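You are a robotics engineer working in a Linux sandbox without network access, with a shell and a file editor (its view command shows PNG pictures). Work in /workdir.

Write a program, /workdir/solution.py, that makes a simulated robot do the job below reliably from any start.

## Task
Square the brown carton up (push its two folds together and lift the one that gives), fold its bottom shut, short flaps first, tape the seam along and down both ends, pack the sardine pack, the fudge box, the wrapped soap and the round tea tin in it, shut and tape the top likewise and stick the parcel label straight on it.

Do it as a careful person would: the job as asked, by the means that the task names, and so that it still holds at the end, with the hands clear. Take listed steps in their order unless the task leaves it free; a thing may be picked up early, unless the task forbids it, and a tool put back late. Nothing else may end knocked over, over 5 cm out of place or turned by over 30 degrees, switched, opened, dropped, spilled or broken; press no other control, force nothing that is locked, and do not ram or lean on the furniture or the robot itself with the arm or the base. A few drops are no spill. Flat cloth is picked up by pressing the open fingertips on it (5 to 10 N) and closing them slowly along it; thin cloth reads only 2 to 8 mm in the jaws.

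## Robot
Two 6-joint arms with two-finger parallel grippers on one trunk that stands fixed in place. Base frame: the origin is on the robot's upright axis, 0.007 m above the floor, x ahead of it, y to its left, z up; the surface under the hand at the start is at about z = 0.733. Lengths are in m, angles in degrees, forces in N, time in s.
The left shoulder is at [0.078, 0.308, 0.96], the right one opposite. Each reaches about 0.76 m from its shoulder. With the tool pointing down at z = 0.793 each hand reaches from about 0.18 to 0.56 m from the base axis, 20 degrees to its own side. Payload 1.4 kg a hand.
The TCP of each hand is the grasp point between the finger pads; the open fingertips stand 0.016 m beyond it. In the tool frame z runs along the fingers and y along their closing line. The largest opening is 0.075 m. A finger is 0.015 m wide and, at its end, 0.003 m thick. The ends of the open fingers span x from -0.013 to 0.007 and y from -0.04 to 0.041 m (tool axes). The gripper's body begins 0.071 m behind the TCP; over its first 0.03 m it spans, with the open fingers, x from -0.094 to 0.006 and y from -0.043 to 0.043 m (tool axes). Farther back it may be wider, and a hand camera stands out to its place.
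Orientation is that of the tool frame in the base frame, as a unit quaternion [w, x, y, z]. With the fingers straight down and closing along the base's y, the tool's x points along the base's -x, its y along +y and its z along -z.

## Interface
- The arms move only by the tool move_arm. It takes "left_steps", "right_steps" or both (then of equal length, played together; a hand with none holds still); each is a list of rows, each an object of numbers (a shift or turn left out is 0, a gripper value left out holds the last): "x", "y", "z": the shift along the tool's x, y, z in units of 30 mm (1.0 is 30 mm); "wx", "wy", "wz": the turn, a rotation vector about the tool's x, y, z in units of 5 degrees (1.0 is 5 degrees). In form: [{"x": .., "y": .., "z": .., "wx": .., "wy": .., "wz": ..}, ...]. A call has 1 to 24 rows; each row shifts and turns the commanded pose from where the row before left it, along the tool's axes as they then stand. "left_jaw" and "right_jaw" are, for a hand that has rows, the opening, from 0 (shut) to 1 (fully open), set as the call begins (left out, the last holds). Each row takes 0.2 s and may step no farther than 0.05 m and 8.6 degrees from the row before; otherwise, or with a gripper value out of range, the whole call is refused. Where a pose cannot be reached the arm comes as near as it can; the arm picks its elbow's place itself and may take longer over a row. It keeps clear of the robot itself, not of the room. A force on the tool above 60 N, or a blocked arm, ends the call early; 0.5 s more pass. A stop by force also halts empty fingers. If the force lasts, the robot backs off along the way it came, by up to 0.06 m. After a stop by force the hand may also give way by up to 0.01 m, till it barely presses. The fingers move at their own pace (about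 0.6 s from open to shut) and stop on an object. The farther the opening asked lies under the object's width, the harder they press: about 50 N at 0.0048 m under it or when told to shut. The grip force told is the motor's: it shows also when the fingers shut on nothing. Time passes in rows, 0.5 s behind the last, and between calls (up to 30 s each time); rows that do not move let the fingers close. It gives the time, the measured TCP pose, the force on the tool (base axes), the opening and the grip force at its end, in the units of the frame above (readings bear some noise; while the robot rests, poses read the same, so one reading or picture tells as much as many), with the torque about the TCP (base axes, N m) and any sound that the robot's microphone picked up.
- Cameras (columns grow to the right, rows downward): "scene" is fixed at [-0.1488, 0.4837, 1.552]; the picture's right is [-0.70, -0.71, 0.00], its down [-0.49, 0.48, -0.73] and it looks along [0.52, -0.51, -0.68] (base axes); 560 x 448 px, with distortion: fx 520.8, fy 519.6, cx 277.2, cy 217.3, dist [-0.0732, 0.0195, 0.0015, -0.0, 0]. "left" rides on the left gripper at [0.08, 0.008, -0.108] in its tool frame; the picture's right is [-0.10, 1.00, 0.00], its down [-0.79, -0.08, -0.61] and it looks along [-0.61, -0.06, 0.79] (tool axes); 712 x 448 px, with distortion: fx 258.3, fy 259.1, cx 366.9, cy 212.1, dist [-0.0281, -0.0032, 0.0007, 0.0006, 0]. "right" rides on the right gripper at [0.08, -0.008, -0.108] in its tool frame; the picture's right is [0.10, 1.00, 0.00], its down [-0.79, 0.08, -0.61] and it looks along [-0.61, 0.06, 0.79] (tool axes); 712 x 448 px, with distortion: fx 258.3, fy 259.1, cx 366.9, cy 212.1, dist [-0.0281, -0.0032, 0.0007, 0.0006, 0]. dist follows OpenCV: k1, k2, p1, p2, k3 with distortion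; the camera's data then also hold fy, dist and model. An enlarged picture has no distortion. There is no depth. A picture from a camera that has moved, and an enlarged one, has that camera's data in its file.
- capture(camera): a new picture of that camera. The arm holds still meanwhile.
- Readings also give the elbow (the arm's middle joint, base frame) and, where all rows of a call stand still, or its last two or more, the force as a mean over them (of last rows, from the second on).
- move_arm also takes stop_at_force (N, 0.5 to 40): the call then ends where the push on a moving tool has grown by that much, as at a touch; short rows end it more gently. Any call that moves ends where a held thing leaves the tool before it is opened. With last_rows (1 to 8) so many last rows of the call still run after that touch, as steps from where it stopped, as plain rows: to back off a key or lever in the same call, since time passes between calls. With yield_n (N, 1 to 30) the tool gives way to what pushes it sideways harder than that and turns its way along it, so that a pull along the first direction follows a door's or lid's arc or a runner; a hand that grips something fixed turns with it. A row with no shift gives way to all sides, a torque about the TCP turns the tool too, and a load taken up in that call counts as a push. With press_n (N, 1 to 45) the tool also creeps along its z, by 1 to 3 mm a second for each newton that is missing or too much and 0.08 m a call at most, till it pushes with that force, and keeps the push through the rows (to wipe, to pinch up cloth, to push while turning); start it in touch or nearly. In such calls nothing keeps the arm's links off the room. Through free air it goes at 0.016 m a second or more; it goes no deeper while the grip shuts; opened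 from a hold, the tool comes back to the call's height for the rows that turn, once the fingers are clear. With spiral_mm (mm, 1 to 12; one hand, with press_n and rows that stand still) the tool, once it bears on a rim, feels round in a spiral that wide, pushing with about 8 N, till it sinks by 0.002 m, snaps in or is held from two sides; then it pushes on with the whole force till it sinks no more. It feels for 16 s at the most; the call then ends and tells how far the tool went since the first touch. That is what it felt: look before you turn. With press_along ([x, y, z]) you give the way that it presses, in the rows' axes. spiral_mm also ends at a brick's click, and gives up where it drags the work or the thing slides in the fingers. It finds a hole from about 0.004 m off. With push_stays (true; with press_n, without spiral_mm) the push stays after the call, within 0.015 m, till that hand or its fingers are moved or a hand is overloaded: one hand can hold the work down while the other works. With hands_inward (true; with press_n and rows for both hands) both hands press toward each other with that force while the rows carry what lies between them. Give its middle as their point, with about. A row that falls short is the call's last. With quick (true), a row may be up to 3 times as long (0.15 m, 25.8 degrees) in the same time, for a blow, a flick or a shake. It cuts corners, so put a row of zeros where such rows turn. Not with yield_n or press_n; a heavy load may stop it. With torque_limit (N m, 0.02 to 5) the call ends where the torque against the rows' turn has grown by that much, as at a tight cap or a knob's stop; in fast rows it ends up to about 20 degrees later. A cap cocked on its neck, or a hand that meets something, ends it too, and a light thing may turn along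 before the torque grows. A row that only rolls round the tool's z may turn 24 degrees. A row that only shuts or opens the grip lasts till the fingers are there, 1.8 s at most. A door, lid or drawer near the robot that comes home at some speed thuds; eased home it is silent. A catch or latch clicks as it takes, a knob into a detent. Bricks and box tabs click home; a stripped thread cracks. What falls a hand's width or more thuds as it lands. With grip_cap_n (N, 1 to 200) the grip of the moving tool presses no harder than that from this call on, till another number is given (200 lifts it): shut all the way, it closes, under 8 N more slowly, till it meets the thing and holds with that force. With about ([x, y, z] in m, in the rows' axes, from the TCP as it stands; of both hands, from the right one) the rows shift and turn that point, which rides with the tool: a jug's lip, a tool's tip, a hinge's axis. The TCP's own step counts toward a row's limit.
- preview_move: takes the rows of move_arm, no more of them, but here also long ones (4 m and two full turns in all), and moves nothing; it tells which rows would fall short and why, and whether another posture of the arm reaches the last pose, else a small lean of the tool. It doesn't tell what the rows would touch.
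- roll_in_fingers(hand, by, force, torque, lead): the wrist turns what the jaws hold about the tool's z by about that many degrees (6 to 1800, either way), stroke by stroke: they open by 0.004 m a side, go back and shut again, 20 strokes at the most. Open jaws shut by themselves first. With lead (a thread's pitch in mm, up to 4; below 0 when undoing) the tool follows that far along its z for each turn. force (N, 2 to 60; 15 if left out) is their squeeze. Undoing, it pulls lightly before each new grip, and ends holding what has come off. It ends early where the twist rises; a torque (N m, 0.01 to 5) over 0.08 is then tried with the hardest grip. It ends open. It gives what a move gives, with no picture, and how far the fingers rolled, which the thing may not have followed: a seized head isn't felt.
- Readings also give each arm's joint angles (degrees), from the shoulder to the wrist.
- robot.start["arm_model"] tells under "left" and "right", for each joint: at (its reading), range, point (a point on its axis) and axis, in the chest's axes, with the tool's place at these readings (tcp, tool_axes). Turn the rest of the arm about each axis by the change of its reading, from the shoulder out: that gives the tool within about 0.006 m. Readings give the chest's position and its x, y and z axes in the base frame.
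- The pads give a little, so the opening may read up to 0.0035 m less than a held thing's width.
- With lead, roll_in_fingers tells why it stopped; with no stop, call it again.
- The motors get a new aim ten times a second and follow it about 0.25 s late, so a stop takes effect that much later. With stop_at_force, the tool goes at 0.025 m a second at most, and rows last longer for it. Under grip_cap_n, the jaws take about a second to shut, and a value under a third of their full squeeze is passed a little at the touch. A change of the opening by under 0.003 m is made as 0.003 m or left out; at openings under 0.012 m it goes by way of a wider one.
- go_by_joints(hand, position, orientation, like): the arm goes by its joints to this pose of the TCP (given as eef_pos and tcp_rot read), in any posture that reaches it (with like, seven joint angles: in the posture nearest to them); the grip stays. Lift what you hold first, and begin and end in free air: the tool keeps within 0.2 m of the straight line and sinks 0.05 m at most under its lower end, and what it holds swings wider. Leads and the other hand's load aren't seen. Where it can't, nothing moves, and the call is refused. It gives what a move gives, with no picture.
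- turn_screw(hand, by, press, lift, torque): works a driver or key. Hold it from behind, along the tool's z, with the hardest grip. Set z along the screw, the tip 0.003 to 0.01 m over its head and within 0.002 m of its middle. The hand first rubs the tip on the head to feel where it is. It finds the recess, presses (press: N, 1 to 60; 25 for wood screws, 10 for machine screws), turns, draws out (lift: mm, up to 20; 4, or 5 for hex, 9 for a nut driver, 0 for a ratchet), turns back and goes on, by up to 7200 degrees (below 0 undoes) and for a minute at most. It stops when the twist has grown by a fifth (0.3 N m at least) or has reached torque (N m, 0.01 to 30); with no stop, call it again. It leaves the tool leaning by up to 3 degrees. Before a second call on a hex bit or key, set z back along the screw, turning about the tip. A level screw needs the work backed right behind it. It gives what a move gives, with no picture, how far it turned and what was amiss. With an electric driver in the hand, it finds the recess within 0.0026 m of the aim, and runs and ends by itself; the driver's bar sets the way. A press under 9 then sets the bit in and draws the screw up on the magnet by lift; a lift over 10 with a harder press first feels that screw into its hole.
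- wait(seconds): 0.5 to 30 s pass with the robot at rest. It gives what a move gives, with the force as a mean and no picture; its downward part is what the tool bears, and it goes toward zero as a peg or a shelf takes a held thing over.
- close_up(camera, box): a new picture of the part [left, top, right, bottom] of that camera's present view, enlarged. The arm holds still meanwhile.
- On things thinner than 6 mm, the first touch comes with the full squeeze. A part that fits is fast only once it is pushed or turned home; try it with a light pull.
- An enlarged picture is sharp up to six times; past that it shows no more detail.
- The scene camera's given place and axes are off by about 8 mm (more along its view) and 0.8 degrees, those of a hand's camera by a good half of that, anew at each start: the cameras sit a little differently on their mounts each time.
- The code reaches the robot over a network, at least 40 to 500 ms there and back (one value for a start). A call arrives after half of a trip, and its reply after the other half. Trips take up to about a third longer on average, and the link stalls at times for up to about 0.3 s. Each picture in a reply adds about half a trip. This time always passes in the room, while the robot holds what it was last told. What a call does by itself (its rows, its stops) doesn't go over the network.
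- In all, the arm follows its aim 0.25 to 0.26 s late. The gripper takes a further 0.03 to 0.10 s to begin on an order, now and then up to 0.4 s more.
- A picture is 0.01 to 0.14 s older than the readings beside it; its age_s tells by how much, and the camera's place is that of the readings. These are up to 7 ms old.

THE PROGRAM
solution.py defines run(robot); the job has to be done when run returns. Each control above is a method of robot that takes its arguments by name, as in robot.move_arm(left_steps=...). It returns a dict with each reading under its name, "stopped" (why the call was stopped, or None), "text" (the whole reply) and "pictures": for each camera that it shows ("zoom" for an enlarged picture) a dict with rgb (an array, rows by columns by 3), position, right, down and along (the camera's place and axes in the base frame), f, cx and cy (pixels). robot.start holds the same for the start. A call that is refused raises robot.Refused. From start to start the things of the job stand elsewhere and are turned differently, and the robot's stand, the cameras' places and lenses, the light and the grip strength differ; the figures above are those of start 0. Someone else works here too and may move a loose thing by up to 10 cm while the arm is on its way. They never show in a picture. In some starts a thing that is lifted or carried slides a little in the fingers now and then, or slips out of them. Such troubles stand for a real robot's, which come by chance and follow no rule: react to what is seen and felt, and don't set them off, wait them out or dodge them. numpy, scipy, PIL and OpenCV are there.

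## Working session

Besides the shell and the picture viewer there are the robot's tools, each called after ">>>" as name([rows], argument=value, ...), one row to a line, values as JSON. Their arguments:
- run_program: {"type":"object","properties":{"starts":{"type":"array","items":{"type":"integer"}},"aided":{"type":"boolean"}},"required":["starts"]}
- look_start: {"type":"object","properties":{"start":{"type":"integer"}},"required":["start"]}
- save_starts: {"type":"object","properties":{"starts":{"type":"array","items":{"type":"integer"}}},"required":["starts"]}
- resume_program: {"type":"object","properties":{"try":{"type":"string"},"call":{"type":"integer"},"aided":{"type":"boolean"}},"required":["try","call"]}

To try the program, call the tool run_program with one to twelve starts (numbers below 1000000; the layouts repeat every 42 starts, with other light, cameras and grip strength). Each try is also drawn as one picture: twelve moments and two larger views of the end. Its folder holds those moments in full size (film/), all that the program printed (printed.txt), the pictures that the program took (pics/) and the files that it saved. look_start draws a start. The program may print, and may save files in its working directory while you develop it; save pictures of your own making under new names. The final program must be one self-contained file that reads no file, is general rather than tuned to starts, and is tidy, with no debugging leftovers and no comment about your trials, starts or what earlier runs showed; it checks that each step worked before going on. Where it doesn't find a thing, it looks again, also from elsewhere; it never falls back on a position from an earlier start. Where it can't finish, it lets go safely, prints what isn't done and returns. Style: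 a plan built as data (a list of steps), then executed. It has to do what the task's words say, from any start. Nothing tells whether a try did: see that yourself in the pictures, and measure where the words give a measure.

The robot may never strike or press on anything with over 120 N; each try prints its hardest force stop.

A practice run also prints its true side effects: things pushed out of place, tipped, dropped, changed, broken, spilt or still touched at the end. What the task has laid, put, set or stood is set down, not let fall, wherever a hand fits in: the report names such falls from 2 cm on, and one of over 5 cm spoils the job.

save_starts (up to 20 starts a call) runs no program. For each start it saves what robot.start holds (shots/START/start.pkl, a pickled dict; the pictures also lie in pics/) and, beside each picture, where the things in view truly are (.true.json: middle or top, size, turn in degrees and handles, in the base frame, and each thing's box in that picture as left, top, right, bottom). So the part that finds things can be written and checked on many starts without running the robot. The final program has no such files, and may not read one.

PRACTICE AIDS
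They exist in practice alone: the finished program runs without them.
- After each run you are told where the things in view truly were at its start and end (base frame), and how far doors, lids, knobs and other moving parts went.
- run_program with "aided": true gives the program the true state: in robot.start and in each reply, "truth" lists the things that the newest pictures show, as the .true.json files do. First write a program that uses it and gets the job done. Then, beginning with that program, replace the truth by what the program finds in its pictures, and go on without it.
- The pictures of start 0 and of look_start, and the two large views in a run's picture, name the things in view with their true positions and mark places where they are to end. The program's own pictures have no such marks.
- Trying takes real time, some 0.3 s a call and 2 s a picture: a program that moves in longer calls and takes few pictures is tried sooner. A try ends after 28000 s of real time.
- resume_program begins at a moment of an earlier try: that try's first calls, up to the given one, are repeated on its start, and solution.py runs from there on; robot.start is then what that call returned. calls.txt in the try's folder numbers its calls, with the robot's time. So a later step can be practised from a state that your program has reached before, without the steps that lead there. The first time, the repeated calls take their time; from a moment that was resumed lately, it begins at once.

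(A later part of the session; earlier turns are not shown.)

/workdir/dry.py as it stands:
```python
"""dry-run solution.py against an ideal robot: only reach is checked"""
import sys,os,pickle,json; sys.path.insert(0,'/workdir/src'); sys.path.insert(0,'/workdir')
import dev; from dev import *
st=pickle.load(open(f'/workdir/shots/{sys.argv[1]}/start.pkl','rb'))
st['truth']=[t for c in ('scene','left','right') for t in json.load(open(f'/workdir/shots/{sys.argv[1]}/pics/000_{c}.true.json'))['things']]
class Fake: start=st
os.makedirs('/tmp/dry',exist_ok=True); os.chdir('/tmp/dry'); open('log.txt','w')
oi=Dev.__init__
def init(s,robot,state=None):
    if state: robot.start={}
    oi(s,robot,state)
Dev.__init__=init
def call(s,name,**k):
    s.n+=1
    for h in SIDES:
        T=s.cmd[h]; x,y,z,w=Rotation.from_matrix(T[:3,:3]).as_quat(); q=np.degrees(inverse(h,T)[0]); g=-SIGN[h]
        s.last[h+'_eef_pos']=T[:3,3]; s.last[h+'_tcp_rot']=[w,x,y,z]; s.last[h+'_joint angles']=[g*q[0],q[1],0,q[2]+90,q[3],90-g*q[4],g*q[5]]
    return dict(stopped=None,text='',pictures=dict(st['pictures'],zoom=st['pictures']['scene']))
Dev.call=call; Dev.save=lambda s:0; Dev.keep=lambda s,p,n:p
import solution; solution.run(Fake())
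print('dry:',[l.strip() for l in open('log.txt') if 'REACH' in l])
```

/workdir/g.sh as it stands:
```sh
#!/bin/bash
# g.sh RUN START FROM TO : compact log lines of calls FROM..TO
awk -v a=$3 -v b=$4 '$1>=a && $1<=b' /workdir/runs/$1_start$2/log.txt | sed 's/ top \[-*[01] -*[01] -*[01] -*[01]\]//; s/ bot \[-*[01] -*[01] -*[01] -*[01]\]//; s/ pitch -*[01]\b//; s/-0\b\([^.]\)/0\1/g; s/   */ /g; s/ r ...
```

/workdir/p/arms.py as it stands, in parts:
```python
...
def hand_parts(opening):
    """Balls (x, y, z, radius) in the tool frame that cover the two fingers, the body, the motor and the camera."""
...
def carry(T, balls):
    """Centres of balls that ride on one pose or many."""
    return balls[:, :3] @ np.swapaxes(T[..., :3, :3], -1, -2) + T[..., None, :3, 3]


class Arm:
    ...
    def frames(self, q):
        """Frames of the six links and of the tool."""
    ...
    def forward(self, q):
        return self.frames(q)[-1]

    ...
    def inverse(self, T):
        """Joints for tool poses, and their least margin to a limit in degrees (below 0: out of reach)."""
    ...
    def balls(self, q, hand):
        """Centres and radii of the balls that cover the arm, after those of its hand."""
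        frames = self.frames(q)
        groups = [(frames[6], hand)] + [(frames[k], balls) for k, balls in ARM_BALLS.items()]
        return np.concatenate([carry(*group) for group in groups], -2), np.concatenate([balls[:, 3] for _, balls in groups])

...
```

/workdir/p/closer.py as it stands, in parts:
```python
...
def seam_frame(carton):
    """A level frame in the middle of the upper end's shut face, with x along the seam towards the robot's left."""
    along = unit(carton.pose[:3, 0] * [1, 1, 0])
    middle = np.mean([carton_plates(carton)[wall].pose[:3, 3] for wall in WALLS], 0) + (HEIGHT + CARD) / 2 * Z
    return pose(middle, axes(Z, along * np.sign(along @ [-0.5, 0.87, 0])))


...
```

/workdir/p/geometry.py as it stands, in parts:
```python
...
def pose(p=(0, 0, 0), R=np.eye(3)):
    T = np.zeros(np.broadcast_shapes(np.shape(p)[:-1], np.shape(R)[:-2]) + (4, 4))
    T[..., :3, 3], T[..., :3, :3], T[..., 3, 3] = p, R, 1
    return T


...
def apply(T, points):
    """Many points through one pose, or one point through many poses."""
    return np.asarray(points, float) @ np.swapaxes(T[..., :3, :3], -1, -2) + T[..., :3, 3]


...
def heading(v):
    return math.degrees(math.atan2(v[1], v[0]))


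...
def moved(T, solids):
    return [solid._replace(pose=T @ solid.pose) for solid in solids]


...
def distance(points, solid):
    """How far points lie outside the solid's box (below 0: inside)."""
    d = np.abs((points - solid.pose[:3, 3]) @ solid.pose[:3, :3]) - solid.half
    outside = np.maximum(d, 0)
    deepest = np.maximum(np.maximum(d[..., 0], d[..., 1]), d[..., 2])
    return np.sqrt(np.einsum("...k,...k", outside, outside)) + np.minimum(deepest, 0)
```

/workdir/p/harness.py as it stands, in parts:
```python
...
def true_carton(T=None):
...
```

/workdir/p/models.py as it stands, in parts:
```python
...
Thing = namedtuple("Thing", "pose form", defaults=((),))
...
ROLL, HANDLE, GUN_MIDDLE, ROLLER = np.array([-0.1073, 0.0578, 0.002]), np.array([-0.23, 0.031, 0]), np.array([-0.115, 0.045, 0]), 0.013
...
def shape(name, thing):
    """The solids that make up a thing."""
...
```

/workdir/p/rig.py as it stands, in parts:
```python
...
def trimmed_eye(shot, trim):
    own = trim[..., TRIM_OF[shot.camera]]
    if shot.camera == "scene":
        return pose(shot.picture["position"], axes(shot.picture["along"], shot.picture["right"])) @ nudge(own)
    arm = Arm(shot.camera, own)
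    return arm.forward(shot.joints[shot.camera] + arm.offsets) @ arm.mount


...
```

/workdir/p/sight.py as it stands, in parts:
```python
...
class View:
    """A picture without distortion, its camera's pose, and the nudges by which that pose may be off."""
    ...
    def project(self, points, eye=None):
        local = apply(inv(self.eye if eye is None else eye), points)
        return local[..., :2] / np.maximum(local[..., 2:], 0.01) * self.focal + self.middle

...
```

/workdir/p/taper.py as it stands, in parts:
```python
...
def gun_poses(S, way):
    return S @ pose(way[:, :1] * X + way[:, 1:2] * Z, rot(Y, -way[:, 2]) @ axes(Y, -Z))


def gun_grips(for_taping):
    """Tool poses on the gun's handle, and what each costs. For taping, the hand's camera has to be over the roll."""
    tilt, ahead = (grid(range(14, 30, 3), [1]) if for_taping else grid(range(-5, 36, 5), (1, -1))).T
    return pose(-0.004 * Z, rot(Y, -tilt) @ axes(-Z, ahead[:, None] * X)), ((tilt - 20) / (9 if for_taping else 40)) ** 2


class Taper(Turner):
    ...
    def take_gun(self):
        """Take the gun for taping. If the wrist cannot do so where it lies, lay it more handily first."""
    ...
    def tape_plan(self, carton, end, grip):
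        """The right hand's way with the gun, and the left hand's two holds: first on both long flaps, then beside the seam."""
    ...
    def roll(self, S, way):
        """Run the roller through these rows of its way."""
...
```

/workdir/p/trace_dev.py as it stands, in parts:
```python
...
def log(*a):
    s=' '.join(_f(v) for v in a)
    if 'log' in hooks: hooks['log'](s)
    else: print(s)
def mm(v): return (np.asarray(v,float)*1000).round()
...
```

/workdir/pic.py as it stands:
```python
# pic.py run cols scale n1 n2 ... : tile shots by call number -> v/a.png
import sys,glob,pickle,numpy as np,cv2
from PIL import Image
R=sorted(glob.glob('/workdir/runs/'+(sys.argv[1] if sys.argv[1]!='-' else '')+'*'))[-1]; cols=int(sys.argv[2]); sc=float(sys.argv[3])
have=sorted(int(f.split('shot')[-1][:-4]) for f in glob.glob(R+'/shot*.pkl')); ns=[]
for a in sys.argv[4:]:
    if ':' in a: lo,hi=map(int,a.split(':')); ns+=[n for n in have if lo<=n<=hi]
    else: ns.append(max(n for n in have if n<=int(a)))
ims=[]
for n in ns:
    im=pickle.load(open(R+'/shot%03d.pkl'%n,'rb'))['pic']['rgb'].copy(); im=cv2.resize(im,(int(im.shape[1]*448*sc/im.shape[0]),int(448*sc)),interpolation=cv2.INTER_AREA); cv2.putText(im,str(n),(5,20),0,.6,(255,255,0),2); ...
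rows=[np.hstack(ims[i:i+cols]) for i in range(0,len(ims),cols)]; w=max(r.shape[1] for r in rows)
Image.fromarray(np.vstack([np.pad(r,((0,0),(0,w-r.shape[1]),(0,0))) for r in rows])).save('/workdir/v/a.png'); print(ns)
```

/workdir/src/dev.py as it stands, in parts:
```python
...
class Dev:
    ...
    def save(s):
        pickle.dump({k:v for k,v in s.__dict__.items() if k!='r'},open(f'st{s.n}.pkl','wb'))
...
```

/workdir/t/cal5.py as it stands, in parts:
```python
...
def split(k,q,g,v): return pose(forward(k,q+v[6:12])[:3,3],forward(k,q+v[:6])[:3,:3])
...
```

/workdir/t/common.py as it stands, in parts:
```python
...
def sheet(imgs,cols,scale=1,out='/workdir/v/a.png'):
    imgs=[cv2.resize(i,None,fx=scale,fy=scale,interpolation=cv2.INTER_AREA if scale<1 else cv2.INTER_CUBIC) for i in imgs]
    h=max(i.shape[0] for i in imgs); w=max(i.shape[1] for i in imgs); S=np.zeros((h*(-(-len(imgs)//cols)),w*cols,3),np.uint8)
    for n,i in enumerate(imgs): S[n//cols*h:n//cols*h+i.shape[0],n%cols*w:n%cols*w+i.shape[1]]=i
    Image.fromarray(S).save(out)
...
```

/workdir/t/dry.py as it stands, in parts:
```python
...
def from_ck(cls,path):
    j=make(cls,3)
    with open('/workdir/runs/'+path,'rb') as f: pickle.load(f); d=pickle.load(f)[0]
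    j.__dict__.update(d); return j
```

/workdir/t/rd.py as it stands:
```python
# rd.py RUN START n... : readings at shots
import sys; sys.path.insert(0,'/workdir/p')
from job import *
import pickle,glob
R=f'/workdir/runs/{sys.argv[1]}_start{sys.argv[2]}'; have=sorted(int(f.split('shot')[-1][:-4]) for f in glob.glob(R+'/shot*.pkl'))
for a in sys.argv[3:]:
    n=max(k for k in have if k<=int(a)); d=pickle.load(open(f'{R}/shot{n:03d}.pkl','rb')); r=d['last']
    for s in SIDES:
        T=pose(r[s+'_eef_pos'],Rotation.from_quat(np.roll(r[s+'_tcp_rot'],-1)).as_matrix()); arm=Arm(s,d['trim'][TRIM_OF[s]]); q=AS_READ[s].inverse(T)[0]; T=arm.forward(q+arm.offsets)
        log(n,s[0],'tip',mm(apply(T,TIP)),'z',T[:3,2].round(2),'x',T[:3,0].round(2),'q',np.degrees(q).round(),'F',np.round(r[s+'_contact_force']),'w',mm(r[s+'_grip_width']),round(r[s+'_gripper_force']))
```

```bash
cd /workdir/t && cat common.py | head -20; grep -h "second\|tape ((" ../runs/086_start*/log.txt | cut -c1-200; cat > tp9.py <<'E'
from dry import *
from job import *
import sys
for run in sys.argv[1:]:
    j=from_ck(Job,run)
    j.fake_width=.022
    j.take_gun()
    grip=inv(j.load['right'].thing.pose)
    end='top' if j.packed else 'bottom'
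    way,first,second=j.tape_plan(j.carton,end,grip)
    S=seam_frame(j.carton)
    ql=j.arms['left'].inverse(second.poses[1])[0]
    print(run,mm(S[:3,3]),heading(S[:3,0]),way.cost,first.cost,second.cost,np.degrees(ql).round(),mm(apply(inv(S),apply(second.poses[1],TIP))),WHYS[second.cost])
    cl,rl=j.arms['left'].balls(ql,np.vstack(hand_parts(0)))
    for k in range(8,len(TAPE_WAY)):
        qr=j.arms['right'].inverse(way.poses[k])[0]
        cr,rr=j.arms['right'].balls(qr,np.vstack(hand_parts(.022)))
        D=np.linalg.norm(cl[:,None]-cr,axis=2)-rl[:,None]-rr
        a,b=np.unravel_index(D.argmin(),D.shape)
        G=[distance(cl,s)-rl for s in moved(gun_poses(S,TAPE_WAY)[k],shape('tape gun',Thing(pose())))]
        g,h=np.unravel_index(np.argmin(G),np.shape(G))
        print(k,mm(TAPE_WAY[k,:2]),'arm',mm(D.min()),a-len(rl),b-len(rr),'gun',mm(np.min(G)),g,h-len(rl),np.degrees(qr).round())
E
python3 tp9.py 086_start4/ck0478.pkl $(for s in 0 2 8; do grep -h "STEP 8 \|STEP 19 " ../runs/086_start$s/log.txt | awk -v s=$s '{printf "086_start%s/ck%04d.pkl ",s,$1}'; done)
```

```text
import sys,glob,pickle,time,json; sys.path.insert(0,'/workdir/p')
from models import *
from PIL import Image
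np.set_printoptions(precision=4, suppress=True, linewidth=190)
def eye_of(p): return pose(p['position'],axes(p['along'],p['right']))
def draw(view,eye,solids,blockers=(),col=(0,255,0),img=None,spacing=0.006):
    img=view.rgb.copy() if img is None else img
    img[view.clear<0.5]=img[view.clear<0.5]*[1,1,0.6]+[0,0,70]
    P,o,w,inner=outline(view,eye,solids,list(blockers),spacing)
    for (u,v),i in zip(view.project(P,eye),inner): cv2.circle(img,(int(u*16),int(v*16)),12,(255,255,0) if i else col,-1,cv2.LINE_AA,4)
    return img
def sheet(imgs,cols,scale=1,out='/workdir/v/a.png'):
    imgs=[cv2.resize(i,None,fx=scale,fy=scale,interpolation=cv2.INTER_AREA if scale<1 else cv2.INTER_CUBIC) for i in imgs]
    h=max(i.shape[0] for i in imgs); w=max(i.shape[1] for i in imgs); S=np.zeros((h*(-(-len(imgs)//cols)),w*cols,3),np.uint8)
    for n,i in enumerate(imgs): S[n//cols*h:n//cols*h+i.shape[0],n%cols*w:n%cols*w+i.shape[1]]=i
    Image.fromarray(S).save(out)
def text(img,s): cv2.putText(img,s,(5,25),0,0.8,(255,255,255),2); return img
def lumps_of(last,cam): return [l for k in SIDES for l in arm_lumps(k,joints_from_reading(k,last[k+'_joint angles']),last[k+'_grip_width'],k==cam)]
def topview(things,extra=(),tag='',S=380):
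    img=np.full((int(.9*S),int(1.4*S),3),245,np.uint8); px=lambda P:(np.c_[.48-P[:,1],.95-P[:,0]]*S).astype(np.int32)
464    tape ((r 0.1) (l 0.2) (l 1.1))
475    tape ((r 0) (l 0.1) (l 1.3))
519    second ((l 1.1))
1023    tape ((r 0.4) (l 0) (l 1.6))
1033    tape ((r 0.2) (l 0) (l 1.9))
1077    second ((l 1.7))
618    tape ((r 0) (l 0.2) (l 1.1))
629    tape ((r 0) (l 0.1) (l 1.1))
686    second ((l 1))
1214    tape ((r 0) (l 0.1) (l 1.1))
1225    tape ((r 0) (l 0) (l 1))
1265    second ((l 1))
497    tape ((r 0) (l 0.2) (l 1.9))
508    tape ((r 0) (l 0.2) (l 1.9))
569    second ((l 1.8))
615    tape ((r 0) (l 0.2) (l 2))
625    tape ((r 0) (l 0.2) (l 1.8))
676    second ((l 2))
720    tape ((r 0) (l 0.2) (l 1.9))
730    tape ((r 0) (l 0.2) (l 2.1))
776    tape ((r 0) (l 0.2) (l 1.8))
786    tape ((r 0) (l 0.2) (l 2))
833    second ((l 2.1))
590    tape ((r 0) (l 0.2) (l 2.3))
601    tape ((r 0) (l 0.1) (l 2.4))
685    second ((l 2.4))
732    tape ((r 0) (left 7.23 margin 34 lack [0 1.3] q [-58 31 -17 37 0 -1]) (left 4.91 margin 4 lack [0 0.6 0.6 0.6 0.6 0.6 0.6 0.6 0.6 0.6 0.6] q [-34 74 -37 -16 -79 -112]))
742    tape ((r 0) (left 7.31 margin 32 lack [0 1.3] q [-58 31 -19 38 0 -1]) (left 5.33 margin 4 lack [0 0.7 0.7 0.7 0.7 0.7 0.7 0.7 0.7 0.7 0.7] q [-34 74 -39 -15 -79 -112]))
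806    tape ((r 0) (left 6.5 margin 30 lack [0 1.3] q [-59 33 -20 38 1 -1]) (left 4.41 margin 3 lack [0 0.4 0.4 0.4 0.4 0.4 0.4 0.4 0.4 0.4 0.4] q [-34 76 -42 -15 -79 -113]))
816    tape ((r 0) (left 6.08 margin 45 lack [0 1.2] q [-59 26 -7 27 1 -1]) (left 4.69 margin 3 lack [0 0.5 0.5 0.5 0.5 0.5 0.5 0.5 0.5 0.5 0.5] q [-34 78 -46 -13 -79 -113]))
   pick tape gun ((r 0.9))
     strain right:(247 113) 42
   gripped tape gun 22 22 46.2
   lifted 22 46.2
086_start4/ck0478.pkl [ 409. -200.  939.] 122.01548004400833 0.0 0.21713856943737836 1.9282620581967898 [-37.  47. -22.  13. -55.  39.] [  0. -68.   8.] ('left', np.float64(1.93), 'margin', 23, 'lack', array([0. , 0. , 0. , 0. , 0. , 0.2, 0.4, 0.4, 0. , 0. , 0.1]), 'q', array([-37.,  45., -27.,  19., -55.,  39.]))
8 [10. 13.] arm 134.0 -37 -48 gun 38.0 3 -35 [-12.  -9.  16.  22.  46.  -4.]
9 [92. 13.] arm 86.0 -3 -47 gun 44.0 1 -20 [ 53. -25.  27.  18. -28. -16.]
10 [112.  13.] arm 73.0 -4 -47 gun 44.0 1 -20 [ 62. -21.  27.  17. -38. -17.]
11 [112.  13.] arm 73.0 -4 -47 gun 44.0 1 -20 [ 62. -21.  27.  17. -38. -17.]
12 [139.  12.] arm 56.0 -6 -40 gun 33.0 2 -6 [ 74. -11.  25.  13. -53. -20.]
13 [139. -16.] arm 52.0 -7 -37 gun 28.0 2 -6 [ 77.  -7.  31.   4. -57. -23.]
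14 [137. -16.] arm 53.0 -7 -37 gun 28.0 2 -6 [ 77.  -8.  31.   4. -57. -23.]
15 [137. -68.] arm 68.0 -7 -19 gun 45.0 2 -7 [ 77.  -4.  41.  -9. -57. -23.]
16 [141. -68.] arm 66.0 -7 -19 gun 42.0 2 -7 [ 78.  -4.  40.  -8. -57. -23.]
17 [182. -66.] arm 61.0 -7 -37 gun 35.0 2 -6 [ 75.  -9.  35.   2. -50. -10.]
   pick tape gun ((r 0.6))
     strain right:(197 85) 37
   lag [13 -17 11] [5 -5 -1] [444 -672 -2]Traceback (most recent call last):
  File "/workdir/t/tp9.py", line 7, in <module>
    j.take_gun()
    ~~~~~~~~~~^^
  File "/workdir/p/taper.py", line 50, in take_gun
    self.take(errand, ["right"])
    ~~~~~~~~~^^^^^^^^^^^^^^^^^^^
  File "/workdir/p/mover.py", line 114, in take
    raise Failed(f"the fingers met something on their way to the {name}")
rig.Failed: the fingers met something on their way to the tape gun
```

```bash
cd /workdir && python3 pic.py 086_start4 3 1.0 597:599; python3 t/rd.py 086 4 597
```

```text
[597, 598, 599]
597 l tip [464 -165 938] z [-0.14 -0.93 -0.35] x [0.14 0.34 -0.93] q [-37 47 -22 11 -56 42] F [-3 1 22] w 0 45
597 r tip [303 9 1.11e+03] z [0.97 0.2 -0.14] x [0.03 -0.64 -0.76] q [77 -8 29 -1 -62 -19] F [3 -6 4] w 22 60
```

View /workdir/v/a.png

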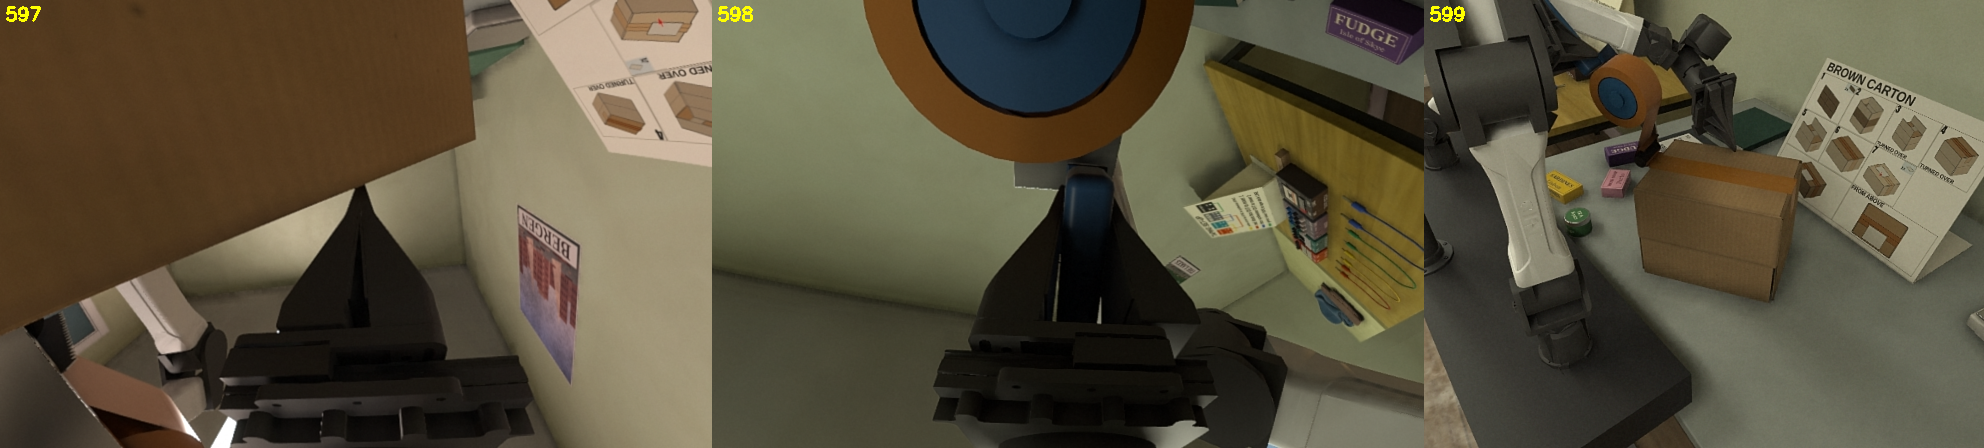

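```bash
cd /workdir/t && cat > ob.py <<'E'
# ob.py RUN START n... : overlay the arms' ball model on shots
from common import *
from job import *
R=f'/workdir/runs/{sys.argv[1]}_start{sys.argv[2]}'; I=[]
for a in sys.argv[3:]:
    d=pickle.load(open(f'{R}/shot{int(a):03d}.pkl','rb')); r=d['last']; p=d['pic']
    qs={s:AS_READ[s].inverse(pose(r[s+'_eef_pos'],Rotation.from_quat(np.roll(r[s+'_tcp_rot'],-1)).as_matrix()))[0] for s in SIDES}
    cam=min(SIDES,key=lambda s:np.linalg.norm(np.array(r[s+'_eef_pos'])-p['position'])); cam=cam if np.linalg.norm(np.array(r[cam+'_eef_pos'])-p['position'])<.2 else 'scene'
    eye=trimmed_eye(Shot(cam,p,qs,{}),d['trim']); v=View(p,eye,np.eye(6)*1e-3,[],None); K=2
    img=cv2.resize(np.clip(p['rgb']*1.6,0,255).astype(np.uint8),None,fx=K,fy=K,interpolation=cv2.INTER_CUBIC)
    for s in SIDES:
        arm=Arm(s,d['trim'][TRIM_OF[s]]); c,rad=arm.balls(qs[s]+arm.offsets,np.vstack(hand_parts(r[s+'_grip_width'])))
        z=apply(inv(eye),c)[:,2]
        for (u,w),zz,rr in zip(v.project(c,eye),z,rad):
            if zz>rr+.01 and abs(u)<3000 and abs(w)<3000 and rr>.014: cv2.circle(img,(int(u*K),int(w*K)),int(K*p['f']*rr/math.sqrt(zz*zz-rr*rr)),(255,0,0) if s=='left' else (0,255,0),1,cv2.LINE_AA)
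    I.append(img)
sheet(I,2)
E
python3 ob.py 086 4 599 598
```

```text
(no output)
```

View /workdir/v/a.png

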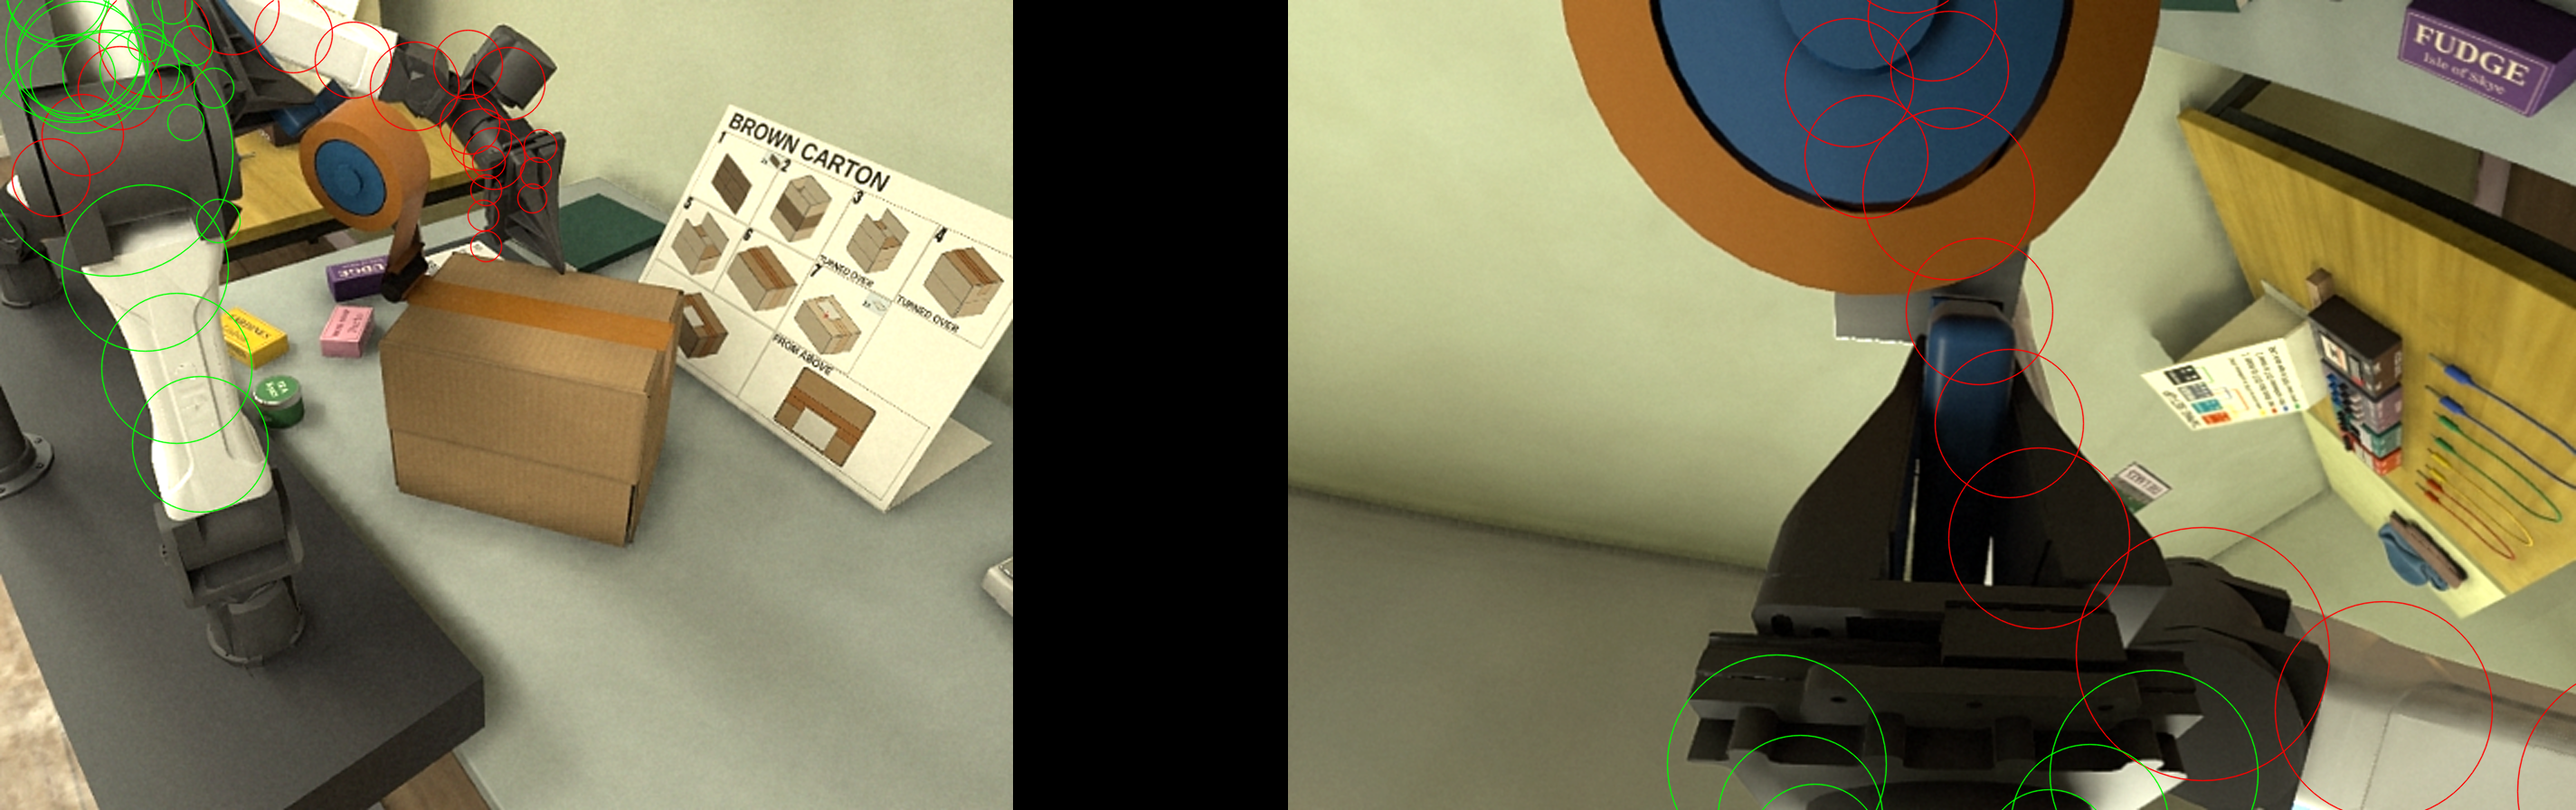

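```bash
cd /workdir/t && cat > ob2.py <<'E'
from common import *
from job import *
for run,n in (('086_start4',597),('086_start4',702),('086_start4',857)):
    d=pickle.load(open(f'/workdir/runs/{run}/shot{n:03d}.pkl','rb')); r=d['last']
    qs={s:AS_READ[s].inverse(pose(r[s+'_eef_pos'],Rotation.from_quat(np.roll(r[s+'_tcp_rot'],-1)).as_matrix()))[0] for s in SIDES}
    A={s:Arm(s,d['trim'][TRIM_OF[s]]) for s in SIDES}
    F=A['left'].frames(qs['left']+A['left'].offsets)[2]; Hd=A['right'].forward(qs['right']+A['right'].offsets)
    G=Hd@inv(GUN_HOLD@gun_grips(True)[0][2])
    print(n,'handle axis',mm(apply(inv(F)@G,HANDLE+np.outer([-.0635,0,.0635],X))),'roll',mm(apply(inv(F)@G,ROLL)))
    print('  fingers/body',mm(carry(inv(F)@Hd,hand_parts(.022)[2])).tolist())
E
python3 ob2.py; grep -h "leant" ../runs/0[6-8]*/log.txt | sed 's/.*\(the [a-z]* [a-z ]* leant\).*/\1/' | sort | uniq -c;  grep -l "leant" ../runs/0[6-8]*/log.txt
```

```text
597 handle axis [[  43.  -89.   83.]
 [  99. -102.   55.]
 [ 154. -115.   27.]] roll [ 214. -141.   23.]
  fingers/body [[88.0, -180.0, 53.0], [69.0, -154.0, 4.0], [63.0, -162.0, 71.0], [44.0, -137.0, 23.0], [38.0, -145.0, 90.0], [19.0, -119.0, 42.0]]
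702 handle axis [[  24.  -95.   80.]
 [  78. -108.   50.]
 [ 133. -121.   19.]] roll [ 192. -145.   13.]
  fingers/body [[69.0, -186.0, 50.0], [47.0, -163.0, 2.0], [44.0, -168.0, 70.0], [23.0, -145.0, 21.0], [20.0, -150.0, 89.0], [-2.0, -127.0, 41.0]]
857 handle axis [[  23.  -85.   99.]
 [  75. -101.   66.]
 [ 127. -116.   34.]] roll [ 187. -141.   25.]
  fingers/body [[65.0, -179.0, 73.0], [41.0, -158.0, 25.0], [42.0, -159.0, 93.0], [18.0, -139.0, 44.0], [19.0, -140.0, 113.0], [-5.0, -120.0, 64.0]]
     21 the left forearm leant
      3 the right forearm leant
../runs/070_start3/log.txt
../runs/073_start3/log.txt
../runs/086_start0/log.txt
../runs/086_start4/log.txt
../runs/086_start8/log.txt
```

```bash
cd /workdir && ./g.sh 086 8 540 830 | awk '$2!="roll" || ($1>700 && $1<714) || ($1>775 && $1<790)' | cut -c1-170
```

```text
542 see 0.82/0.82 545 [373 -192 134] yaw 122 c 88 top [1 2 -1 0] bot [88 52 89 52] ERR [2 -2 -2] -0.2
542 handy 0.66 0.025
542 shift ((l 0) (r 0.3)) [408 -197] 123
550 see 0.85/0.85 209 [373 -192 135] yaw 122 c 88 top [1 3 -1 0] bot [89 51 89 53] ERR [2 -1 -1] -0.4 [0 1 2 -1 -1 0 -1 -1 0]
555 ([373 -192 134] (([-4 1 -4] [7 -10 -1]) ([0 -2 0] [-6 8 1]))) TRUE [373 -186 136] yaw 122 c 88 top [0 2 0 0] bot [89 52 89 53]
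558 ([373 -192 146] (([0 0 -2] [5 -7 2]) ([2 -3 -2] [-5 8 0]))) TRUE [372 -183 140] yaw 123 pitch 2 c 88 top [0 2 0 0] bot [89 52 89 53]
561 ([408 -197 146] (([2 1 3] [6 -9 0]) ([2 -3 -4] [-5 9 0]))) TRUE [407 -189 139] yaw 124 roll -179 c 88 bot [89 52 89 53]
563 ([408 -197 134] (([-1 0 -2] [7 -11 -3]) ([2 -2 -3] [-6 9 0]))) TRUE [409 -189 136] yaw 123 c 88 top [0 2 0 0] bot [89 52 89 53]
571 see 0.82/0.82 571 [412 -189 133] yaw 123 c 88 top [1 2 -1 -1] bot [88 52 88 53] ERR [3 -1 -2] 0.1
571 STEP 8 set_handy | sim 751 wall 817 cpu 72
574 pick tape gun ((r 0.2))
579 seen tape gun 0.77/0.77 165 [463 -704 28] 6 ERR [2 -4 0] -0.3 []
583 gripped tape gun 22 22 57.6
584 lifted 22 57.8
587 held tape gun 0.486 180 [-1 -1 -3] [0 -1 0] (ERR [3 -4 3] roller [4 -4 -1])
590 see 0.84/0.84 385 [411 -190 134] yaw 123 c 87 top [0 2 -1 0] bot [88 51 88 53] ERR [2 -1 -2] 0.3
590 tape ((r 0) (l 0.2) (l 2.3))
598 held tape gun 0.554 170 [5 1 2] [1 3 1] (ERR [6 -4 -1] roller [4 -4 -1])
601 see 0.88/0.88 225 [412 -190 135] yaw 123 c 87 top [0 2 -1 -1] bot [86 51 86 52] ERR [2 -1 0] 0 [0 0 0 0 -1 -2 0 -3 -2]
601 tape ((r 0) (l 0.1) (l 2.4))
608 held tape gun 0.543 172 [0 -1 0] [0 0 0] (ERR [5 -3 -2] roller [2 -3 -2])
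610 strain left:(152 28) 7
613 see 0.89/0.89 192 [410 -191 135] yaw 123 c 88 top [0 2 -1 0] bot [90 88 90 89] ERR [1 -2 0] -0.3 [0 0 0 -1 -1 0 -2 0 -1]
627 rips 2 of 3
639 again 3
659 rips 5 of 7
680 again 11
685 see 0.76/0.76 260 [411 -189 136] yaw 123 c 87 top [1 2 -1 -1] ERR [1 0 0] 0.2
685 second ((l 2.4))
689 strain left:(179 33) 5
692 see 0.82/0.82 157 [409 -190 136] yaw 123 c 87 top [1 2 -1 0] ERR [0 -2 0] 0.1
702 roll [102 13] [98 3 9] [0 -1 -7] 
704 roll [112 13] [104 3 8] [0 0 -7] rip
704 rips 5 of 5
706 roll [112 13] [113 -1 10] [0 0 -1] 
708 roll [126 12] [123 1 8] [0 0 0] 
709 roll [139 12] [137 -1 13] [0 -1 -1] 
710 call move_arm None (the left forearm leant on something, up to 4 N)
711 call move_arm None (the left forearm leant on something, up to 6 N)
711 roll [139 -2] [140 -7 10] [-1 0 -4] 
712 call move_arm None (the left forearm leant on something, up to 8 N)
713 call move_arm None (the left forearm leant on something, up to 10 N)
713 roll [139 -16] [145 -14 4] [-1 3 -5] 
713 FAILED tape the tape gun's roller left its way (tape:149 lay_tape:112 roll:105)
716 at failure TRUE [413 -186 136] yaw 123 c 88 top [0 4 0 0]
717 call move_arm None (the left forearm leant on something, up to 10 N)
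718 call move_arm None (the left forearm leant on something, up to 6 N)
726 see 0.54/0.55 440 [379 -216 89] yaw 123 roll 89 c 90 ERR [-32 -29 -46] -0.4 [2 0 -3 -1 0 0 0 0 0]
732 see 0.54/0.56 485 [380 -215 89] yaw 123 roll 89 c 89 top [-1 -2 -2 0] ERR [-31 -28 -47] -0.4 [2 -1 -5 -1 0 0 -1 0 0]
732 tape ((r 0) (left 7.23 margin 34 lack [0 1.3] q [-58 31 -17 37 0 -1]) (left 4.91 margin 4 lack [0 0.6 0.6 0.6 0.6 0.6 0.6 0.6 0.6 0.6 0.6] q [-34 74 -37 -16 -79 -112]
739 held tape gun 0.52 145 [0 0 -1] [0 0 0] (ERR [4 -3 -2] roller [1 -3 -2])
742 see 0.68/0.68 222 [379 -216 91] yaw 123 roll 89 c 88 top [1 -2 0 0] ERR [-31 -29 -44] -0.6 [0 1 -4 0 0 0 0 0 0]
742 tape ((r 0) (left 7.31 margin 32 lack [0 1.3] q [-58 31 -19 38 0 -1]) (left 5.33 margin 4 lack [0 0.7 0.7 0.7 0.7 0.7 0.7 0.7 0.7 0.7 0.7] q [-34 74 -39 -15 -79 -112]
748 held tape gun 0.547 152 [0 0 -2] [0 0 0] (ERR [3 -5 -2] roller [0 -5 -2])
750 strain left:(191 32) 7
753 see 0.80/0.80 224 [381 -225 93] yaw 123 roll 89 c 90 bot [90 90 90 89] ERR [-33 -28 -43] -0.5 [2 1 -3 -1 -1 0 0 0 -1]
767 rips 0 of 3
776 roll [-137 -39] [-129 3 -43] [7 2 2] 
778 roll [-137 -24] [-129 2 -24] [7 2 2] 
779 roll [-137 -9] [-129 2 -10] [7 2 2] 
779 again 0
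780 roll [-137 -7] [-136 2 -9] [1 1 2] 
781 roll [-136 4] [-137 1 5] [0 2 2] 
783 roll [-135 15] [-137 0 21] [1 1 0] 
785 roll [-122 15] [-134 -5 18] [1 2 1] 
787 roll [-109 15] [-133 -7 18] [2 1 1] 
787 FAILED tape the tape gun's roller left its way (tape:140 lay_tape:112 roll:105)
790 at failure TRUE [414 -198 135] yaw 123 c 88 top [0 2 0 1]
800 see 0.53/0.54 395 [382 -227 89] yaw 123 roll 88 c 90 top [-1 -2 -1 11] ERR [-32 -29 -47] -0.3 [2 -1 -5 -1 11 0 0 0 0]
806 see 0.54/0.56 429 [382 -225 88] yaw 123 roll 88 c 89 top [-2 -3 -1 18] bot [90 90 90 91] ERR [-32 -27 -48] -0.8 [2 -2 -5 -1 17 0 0 0 0]
806 tape ((r 0) (left 6.5 margin 30 lack [0 1.3] q [-59 33 -20 38 1 -1]) (left 4.41 margin 3 lack [0 0.4 0.4 0.4 0.4 0.4 0.4 0.4 0.4 0.4 0.4] q [-34 76 -42 -15 -79 -113])
813 held tape gun 0.515 150 [0 0 1] [0 0 0] (ERR [3 -5 -2] roller [0 -4 0])
816 see 0.62/0.62 203 [381 -223 90] yaw 123 roll 88 c 84 top [-4 -2 1 18] bot [90 89 90 90] ERR [-33 -25 -46] -0.6 [-3 -4 -5 0 17 0 -1 0 -1]
816 tape ((r 0) (left 6.08 margin 45 lack [0 1.2] q [-59 26 -7 27 1 -1]) (left 4.69 margin 3 lack [0 0.5 0.5 0.5 0.5 0.5 0.5 0.5 0.5 0.5 0.5] q [-34 78 -46 -13 -79 -113])
823 held tape gun 0.503 150 [0 0 -1] [0 0 0] (ERR [3 -5 -1] roller [-1 -6 -1])
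825 call move_arm stopped in row 7 (left hand): the arm was blocked (hand on something outside); the commanded pose is now the measured one ()
825 strain left:(234 43) 7
825 FAILED tape stopped in row 7 (left hand): the arm was blocked (hand on something outside); the commanded pose is now the measured one (tape:133 creep:177 move:172 pla
828 at failure TRUE [416 -201 136] yaw 124 c 88 top [0 2 1 1]
828 LEFT ()
```

```bash
cd /workdir/t && grep -h "leant" ../runs/086_start0/log.txt ../runs/07[03]_start3/log.txt | cut -c1-120; cat > ob3.py <<'E'
from common import *
from job import *
import harness,re
for f in sorted(glob.glob('/workdir/runs/0[7-8]*/log.txt')):
    L=open(f).read().split('\n')
    for i,l in enumerate(L):
        if ' second (' in l:
            nx=[int(m.split()[0]) for m in L[i:] if 'seen carton' in m]
            if not nx: continue
            d=pickle.load(open(f.replace('log.txt',f'shot{nx[0]:03d}.pkl'),'rb')); r=d['last']
            c=harness.true_carton(d['T'])
            if c is None: continue
            S=seam_frame(c)
            qs={s:AS_READ[s].inverse(pose(r[s+'_eef_pos'],Rotation.from_quat(np.roll(r[s+'_tcp_rot'],-1)).as_matrix()))[0] for s in SIDES}
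            A={s:Arm(s,d['trim'][TRIM_OF[s]]) for s in SIDES}
            F=A['left'].frames(qs['left']+A['left'].offsets)[2]; G=gun_poses(S,TAPE_WAY)[13]
            hit=any('leant' in m for m in L[i:] if m and m.split()[0].isdigit() and int(m.split()[0])<nx[0]+32)
            print(f[14:25],nx[0],mm(S[:3,3]),round(heading(S[:3,0])),np.degrees(qs['left']).round(),mm(apply(inv(F)@G,HANDLE+np.outer([-.0635,.0635],X))).tolist(),'roll',mm(apply(inv(F)@G,ROLL)),hit)
E
python3 ob3.py; cd ..; python3 - <<'E'
import pickle,cv2,numpy as np
from PIL import Image
I=[]
for r,n in (('086_start4',599),('086_start8',716)):
    d=pickle.load(open(f'runs/{r}/shot{n}.pkl','rb')); I.append(cv2.resize(np.clip(d['pic']['rgb'][:170,60:320]*2.,0,255).astype(np.uint8),None,fx=3.5,fy=3.5,interpolation=cv2.INTER_CUBIC)); print(d['T']['blue tape gun'])
Image.fromarray(np.hstack(I)).save('v/a.png')
E
```

```text
935   call move_arm None (the right forearm leant on something, up to 5 N)
936   call move_arm None (the right forearm leant on something, up to 6 N)
937   call move_arm None (the right forearm leant on something, up to 6 N)
441   call move_arm None (the left forearm leant on something, up to 9 N)
442   call move_arm None (right hand out of reach, approached as far as the arm can: row 1 (row 1: the arm would meet th
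513   call move_arm None (the left forearm leant on something, up to 6 N)
071_start3/ 459 [ 395. -218.  930.] 125 [-39.  35. -16.  42. -36.  31.] [[109.0, -99.0, 3.0], [220.0, -123.0, -53.0]] roll [ 282. -142.  -55.] False
072_start3/ 463 [ 394. -218.  930.] 125 [-36.  58. -35.  15. -57. -21.] [[4.0, -117.0, 49.0], [117.0, -147.0, -1.0]] roll [ 178. -170.    1.] False
073_start3/ 476 [ 394. -219.  930.] 125 [-36.  58. -35.  16. -57. -21.] [[5.0, -115.0, 49.0], [118.0, -144.0, -1.0]] roll [ 180. -166.    0.] False
082_start3/ 1061 [ 383. -217.  846.] 124 [-38.  58. -21.   4. -44. -39.] [[36.0, -108.0, -19.0], [159.0, -136.0, -37.0]] roll [ 218. -156.  -19.] False
083_start3/ 1021 [ 381. -217.  846.] 124 [-38.  58. -20.   4. -44. -39.] [[39.0, -108.0, -20.0], [162.0, -135.0, -37.0]] roll [ 221. -156.  -20.] False
084_start0/ 564 [ 382. -200.  922.] 124 [-36.  53. -25.  10. -55. -18.] [[6.0, -111.0, 24.0], [122.0, -141.0, -16.0]] roll [ 183. -164.  -10.] False
084_start3/ 583 [ 379. -212.  930.] 124 [-37.  53. -27.  12. -56. -21.] [[7.0, -112.0, 34.0], [123.0, -142.0, -8.0]] roll [ 184. -164.   -4.] False
084_start5/ 692 [ 448. -209.  934.] 125 [-33.  69. -46.  -9. -59. -15.] [[-4.0, -94.0, 100.0], [108.0, -128.0, 51.0]] roll [ 168. -152.   52.] False
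084_start6/ 547 [ 410. -198.  937.] 122 [-32.  62. -38.  18. -60. -72.] [[-19.0, -95.0, 68.0], [92.0, -134.0, 21.0]] roll [ 151. -162.   23.] False
086_start0/ 526 [ 383. -202.  922.] 124 [-37.  51. -25.  17. -44. -36.] [[18.0, -103.0, 23.0], [133.0, -132.0, -22.0]] roll [ 194. -154.  -19.] False
086_start0/ 1085 [ 371. -195.  838.] 120 [-41.  48.  -6.  -2. -41.  20.] [[78.0, -67.0, -37.0], [201.0, -97.0, -48.0]] roll [ 259. -119.  -28.] False
086_start2/ 694 [ 384. -217.  929.] 123 [-41.  46. -23.  19. -42.  20.] [[55.0, -91.0, 22.0], [170.0, -114.0, -26.0]] roll [ 233. -132.  -24.] False
086_start2/ 1273 [ 389. -215.  845.] 122 [-41.  53. -18.   6. -42.  20.] [[70.0, -78.0, -23.0], [192.0, -105.0, -45.0]] roll [ 252. -125.  -29.] False
086_start4/ 577 [ 406. -200.  938.] 122 [-37.  47. -22.  11. -56.  42.] [[44.0, -84.0, 38.0], [158.0, -114.0, -8.0]] roll [ 219. -136.   -6.] True
086_start4/ 683 [ 408. -199.  938.] 122 [-36.  51. -29.  15. -57.  24.] [[30.0, -88.0, 43.0], [141.0, -120.0, -10.0]] roll [ 202. -143.  -10.] True
086_start4/ 840 [ 408. -200.  938.] 122 [-36.  52. -31.  17. -57.  24.] [[28.0, -86.0, 45.0], [139.0, -117.0, -10.0]] roll [ 199. -141.  -12.] True
086_start8/ 692 [ 411. -192.  938.] 123 [-34.  44.  -7. -13. -50. -13.] [[47.0, -80.0, 39.0], [167.0, -115.0, 18.0]] roll [ 225. -140.   34.] True
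{'name': 'blue tape gun', 'centre': [0.302, -0.037, 1.085], 'size': [0.307, 0.125, 0.058], 'yaw': -57.0, 'tilt': 98, 'foot_top_z': [0.925, 1.245], 'handles': [[0.264, 0.027, 1.145]], 'n': 599}
{'name': 'blue tape gun', 'centre': [0.3, -0.026, 1.084], 'size': [0.307, 0.125, 0.058], 'yaw': -54.0, 'tilt': 98, 'foot_top_z': [0.924, 1.244], 'handles': [[0.259, 0.036, 1.144]], 'n': 716}
```

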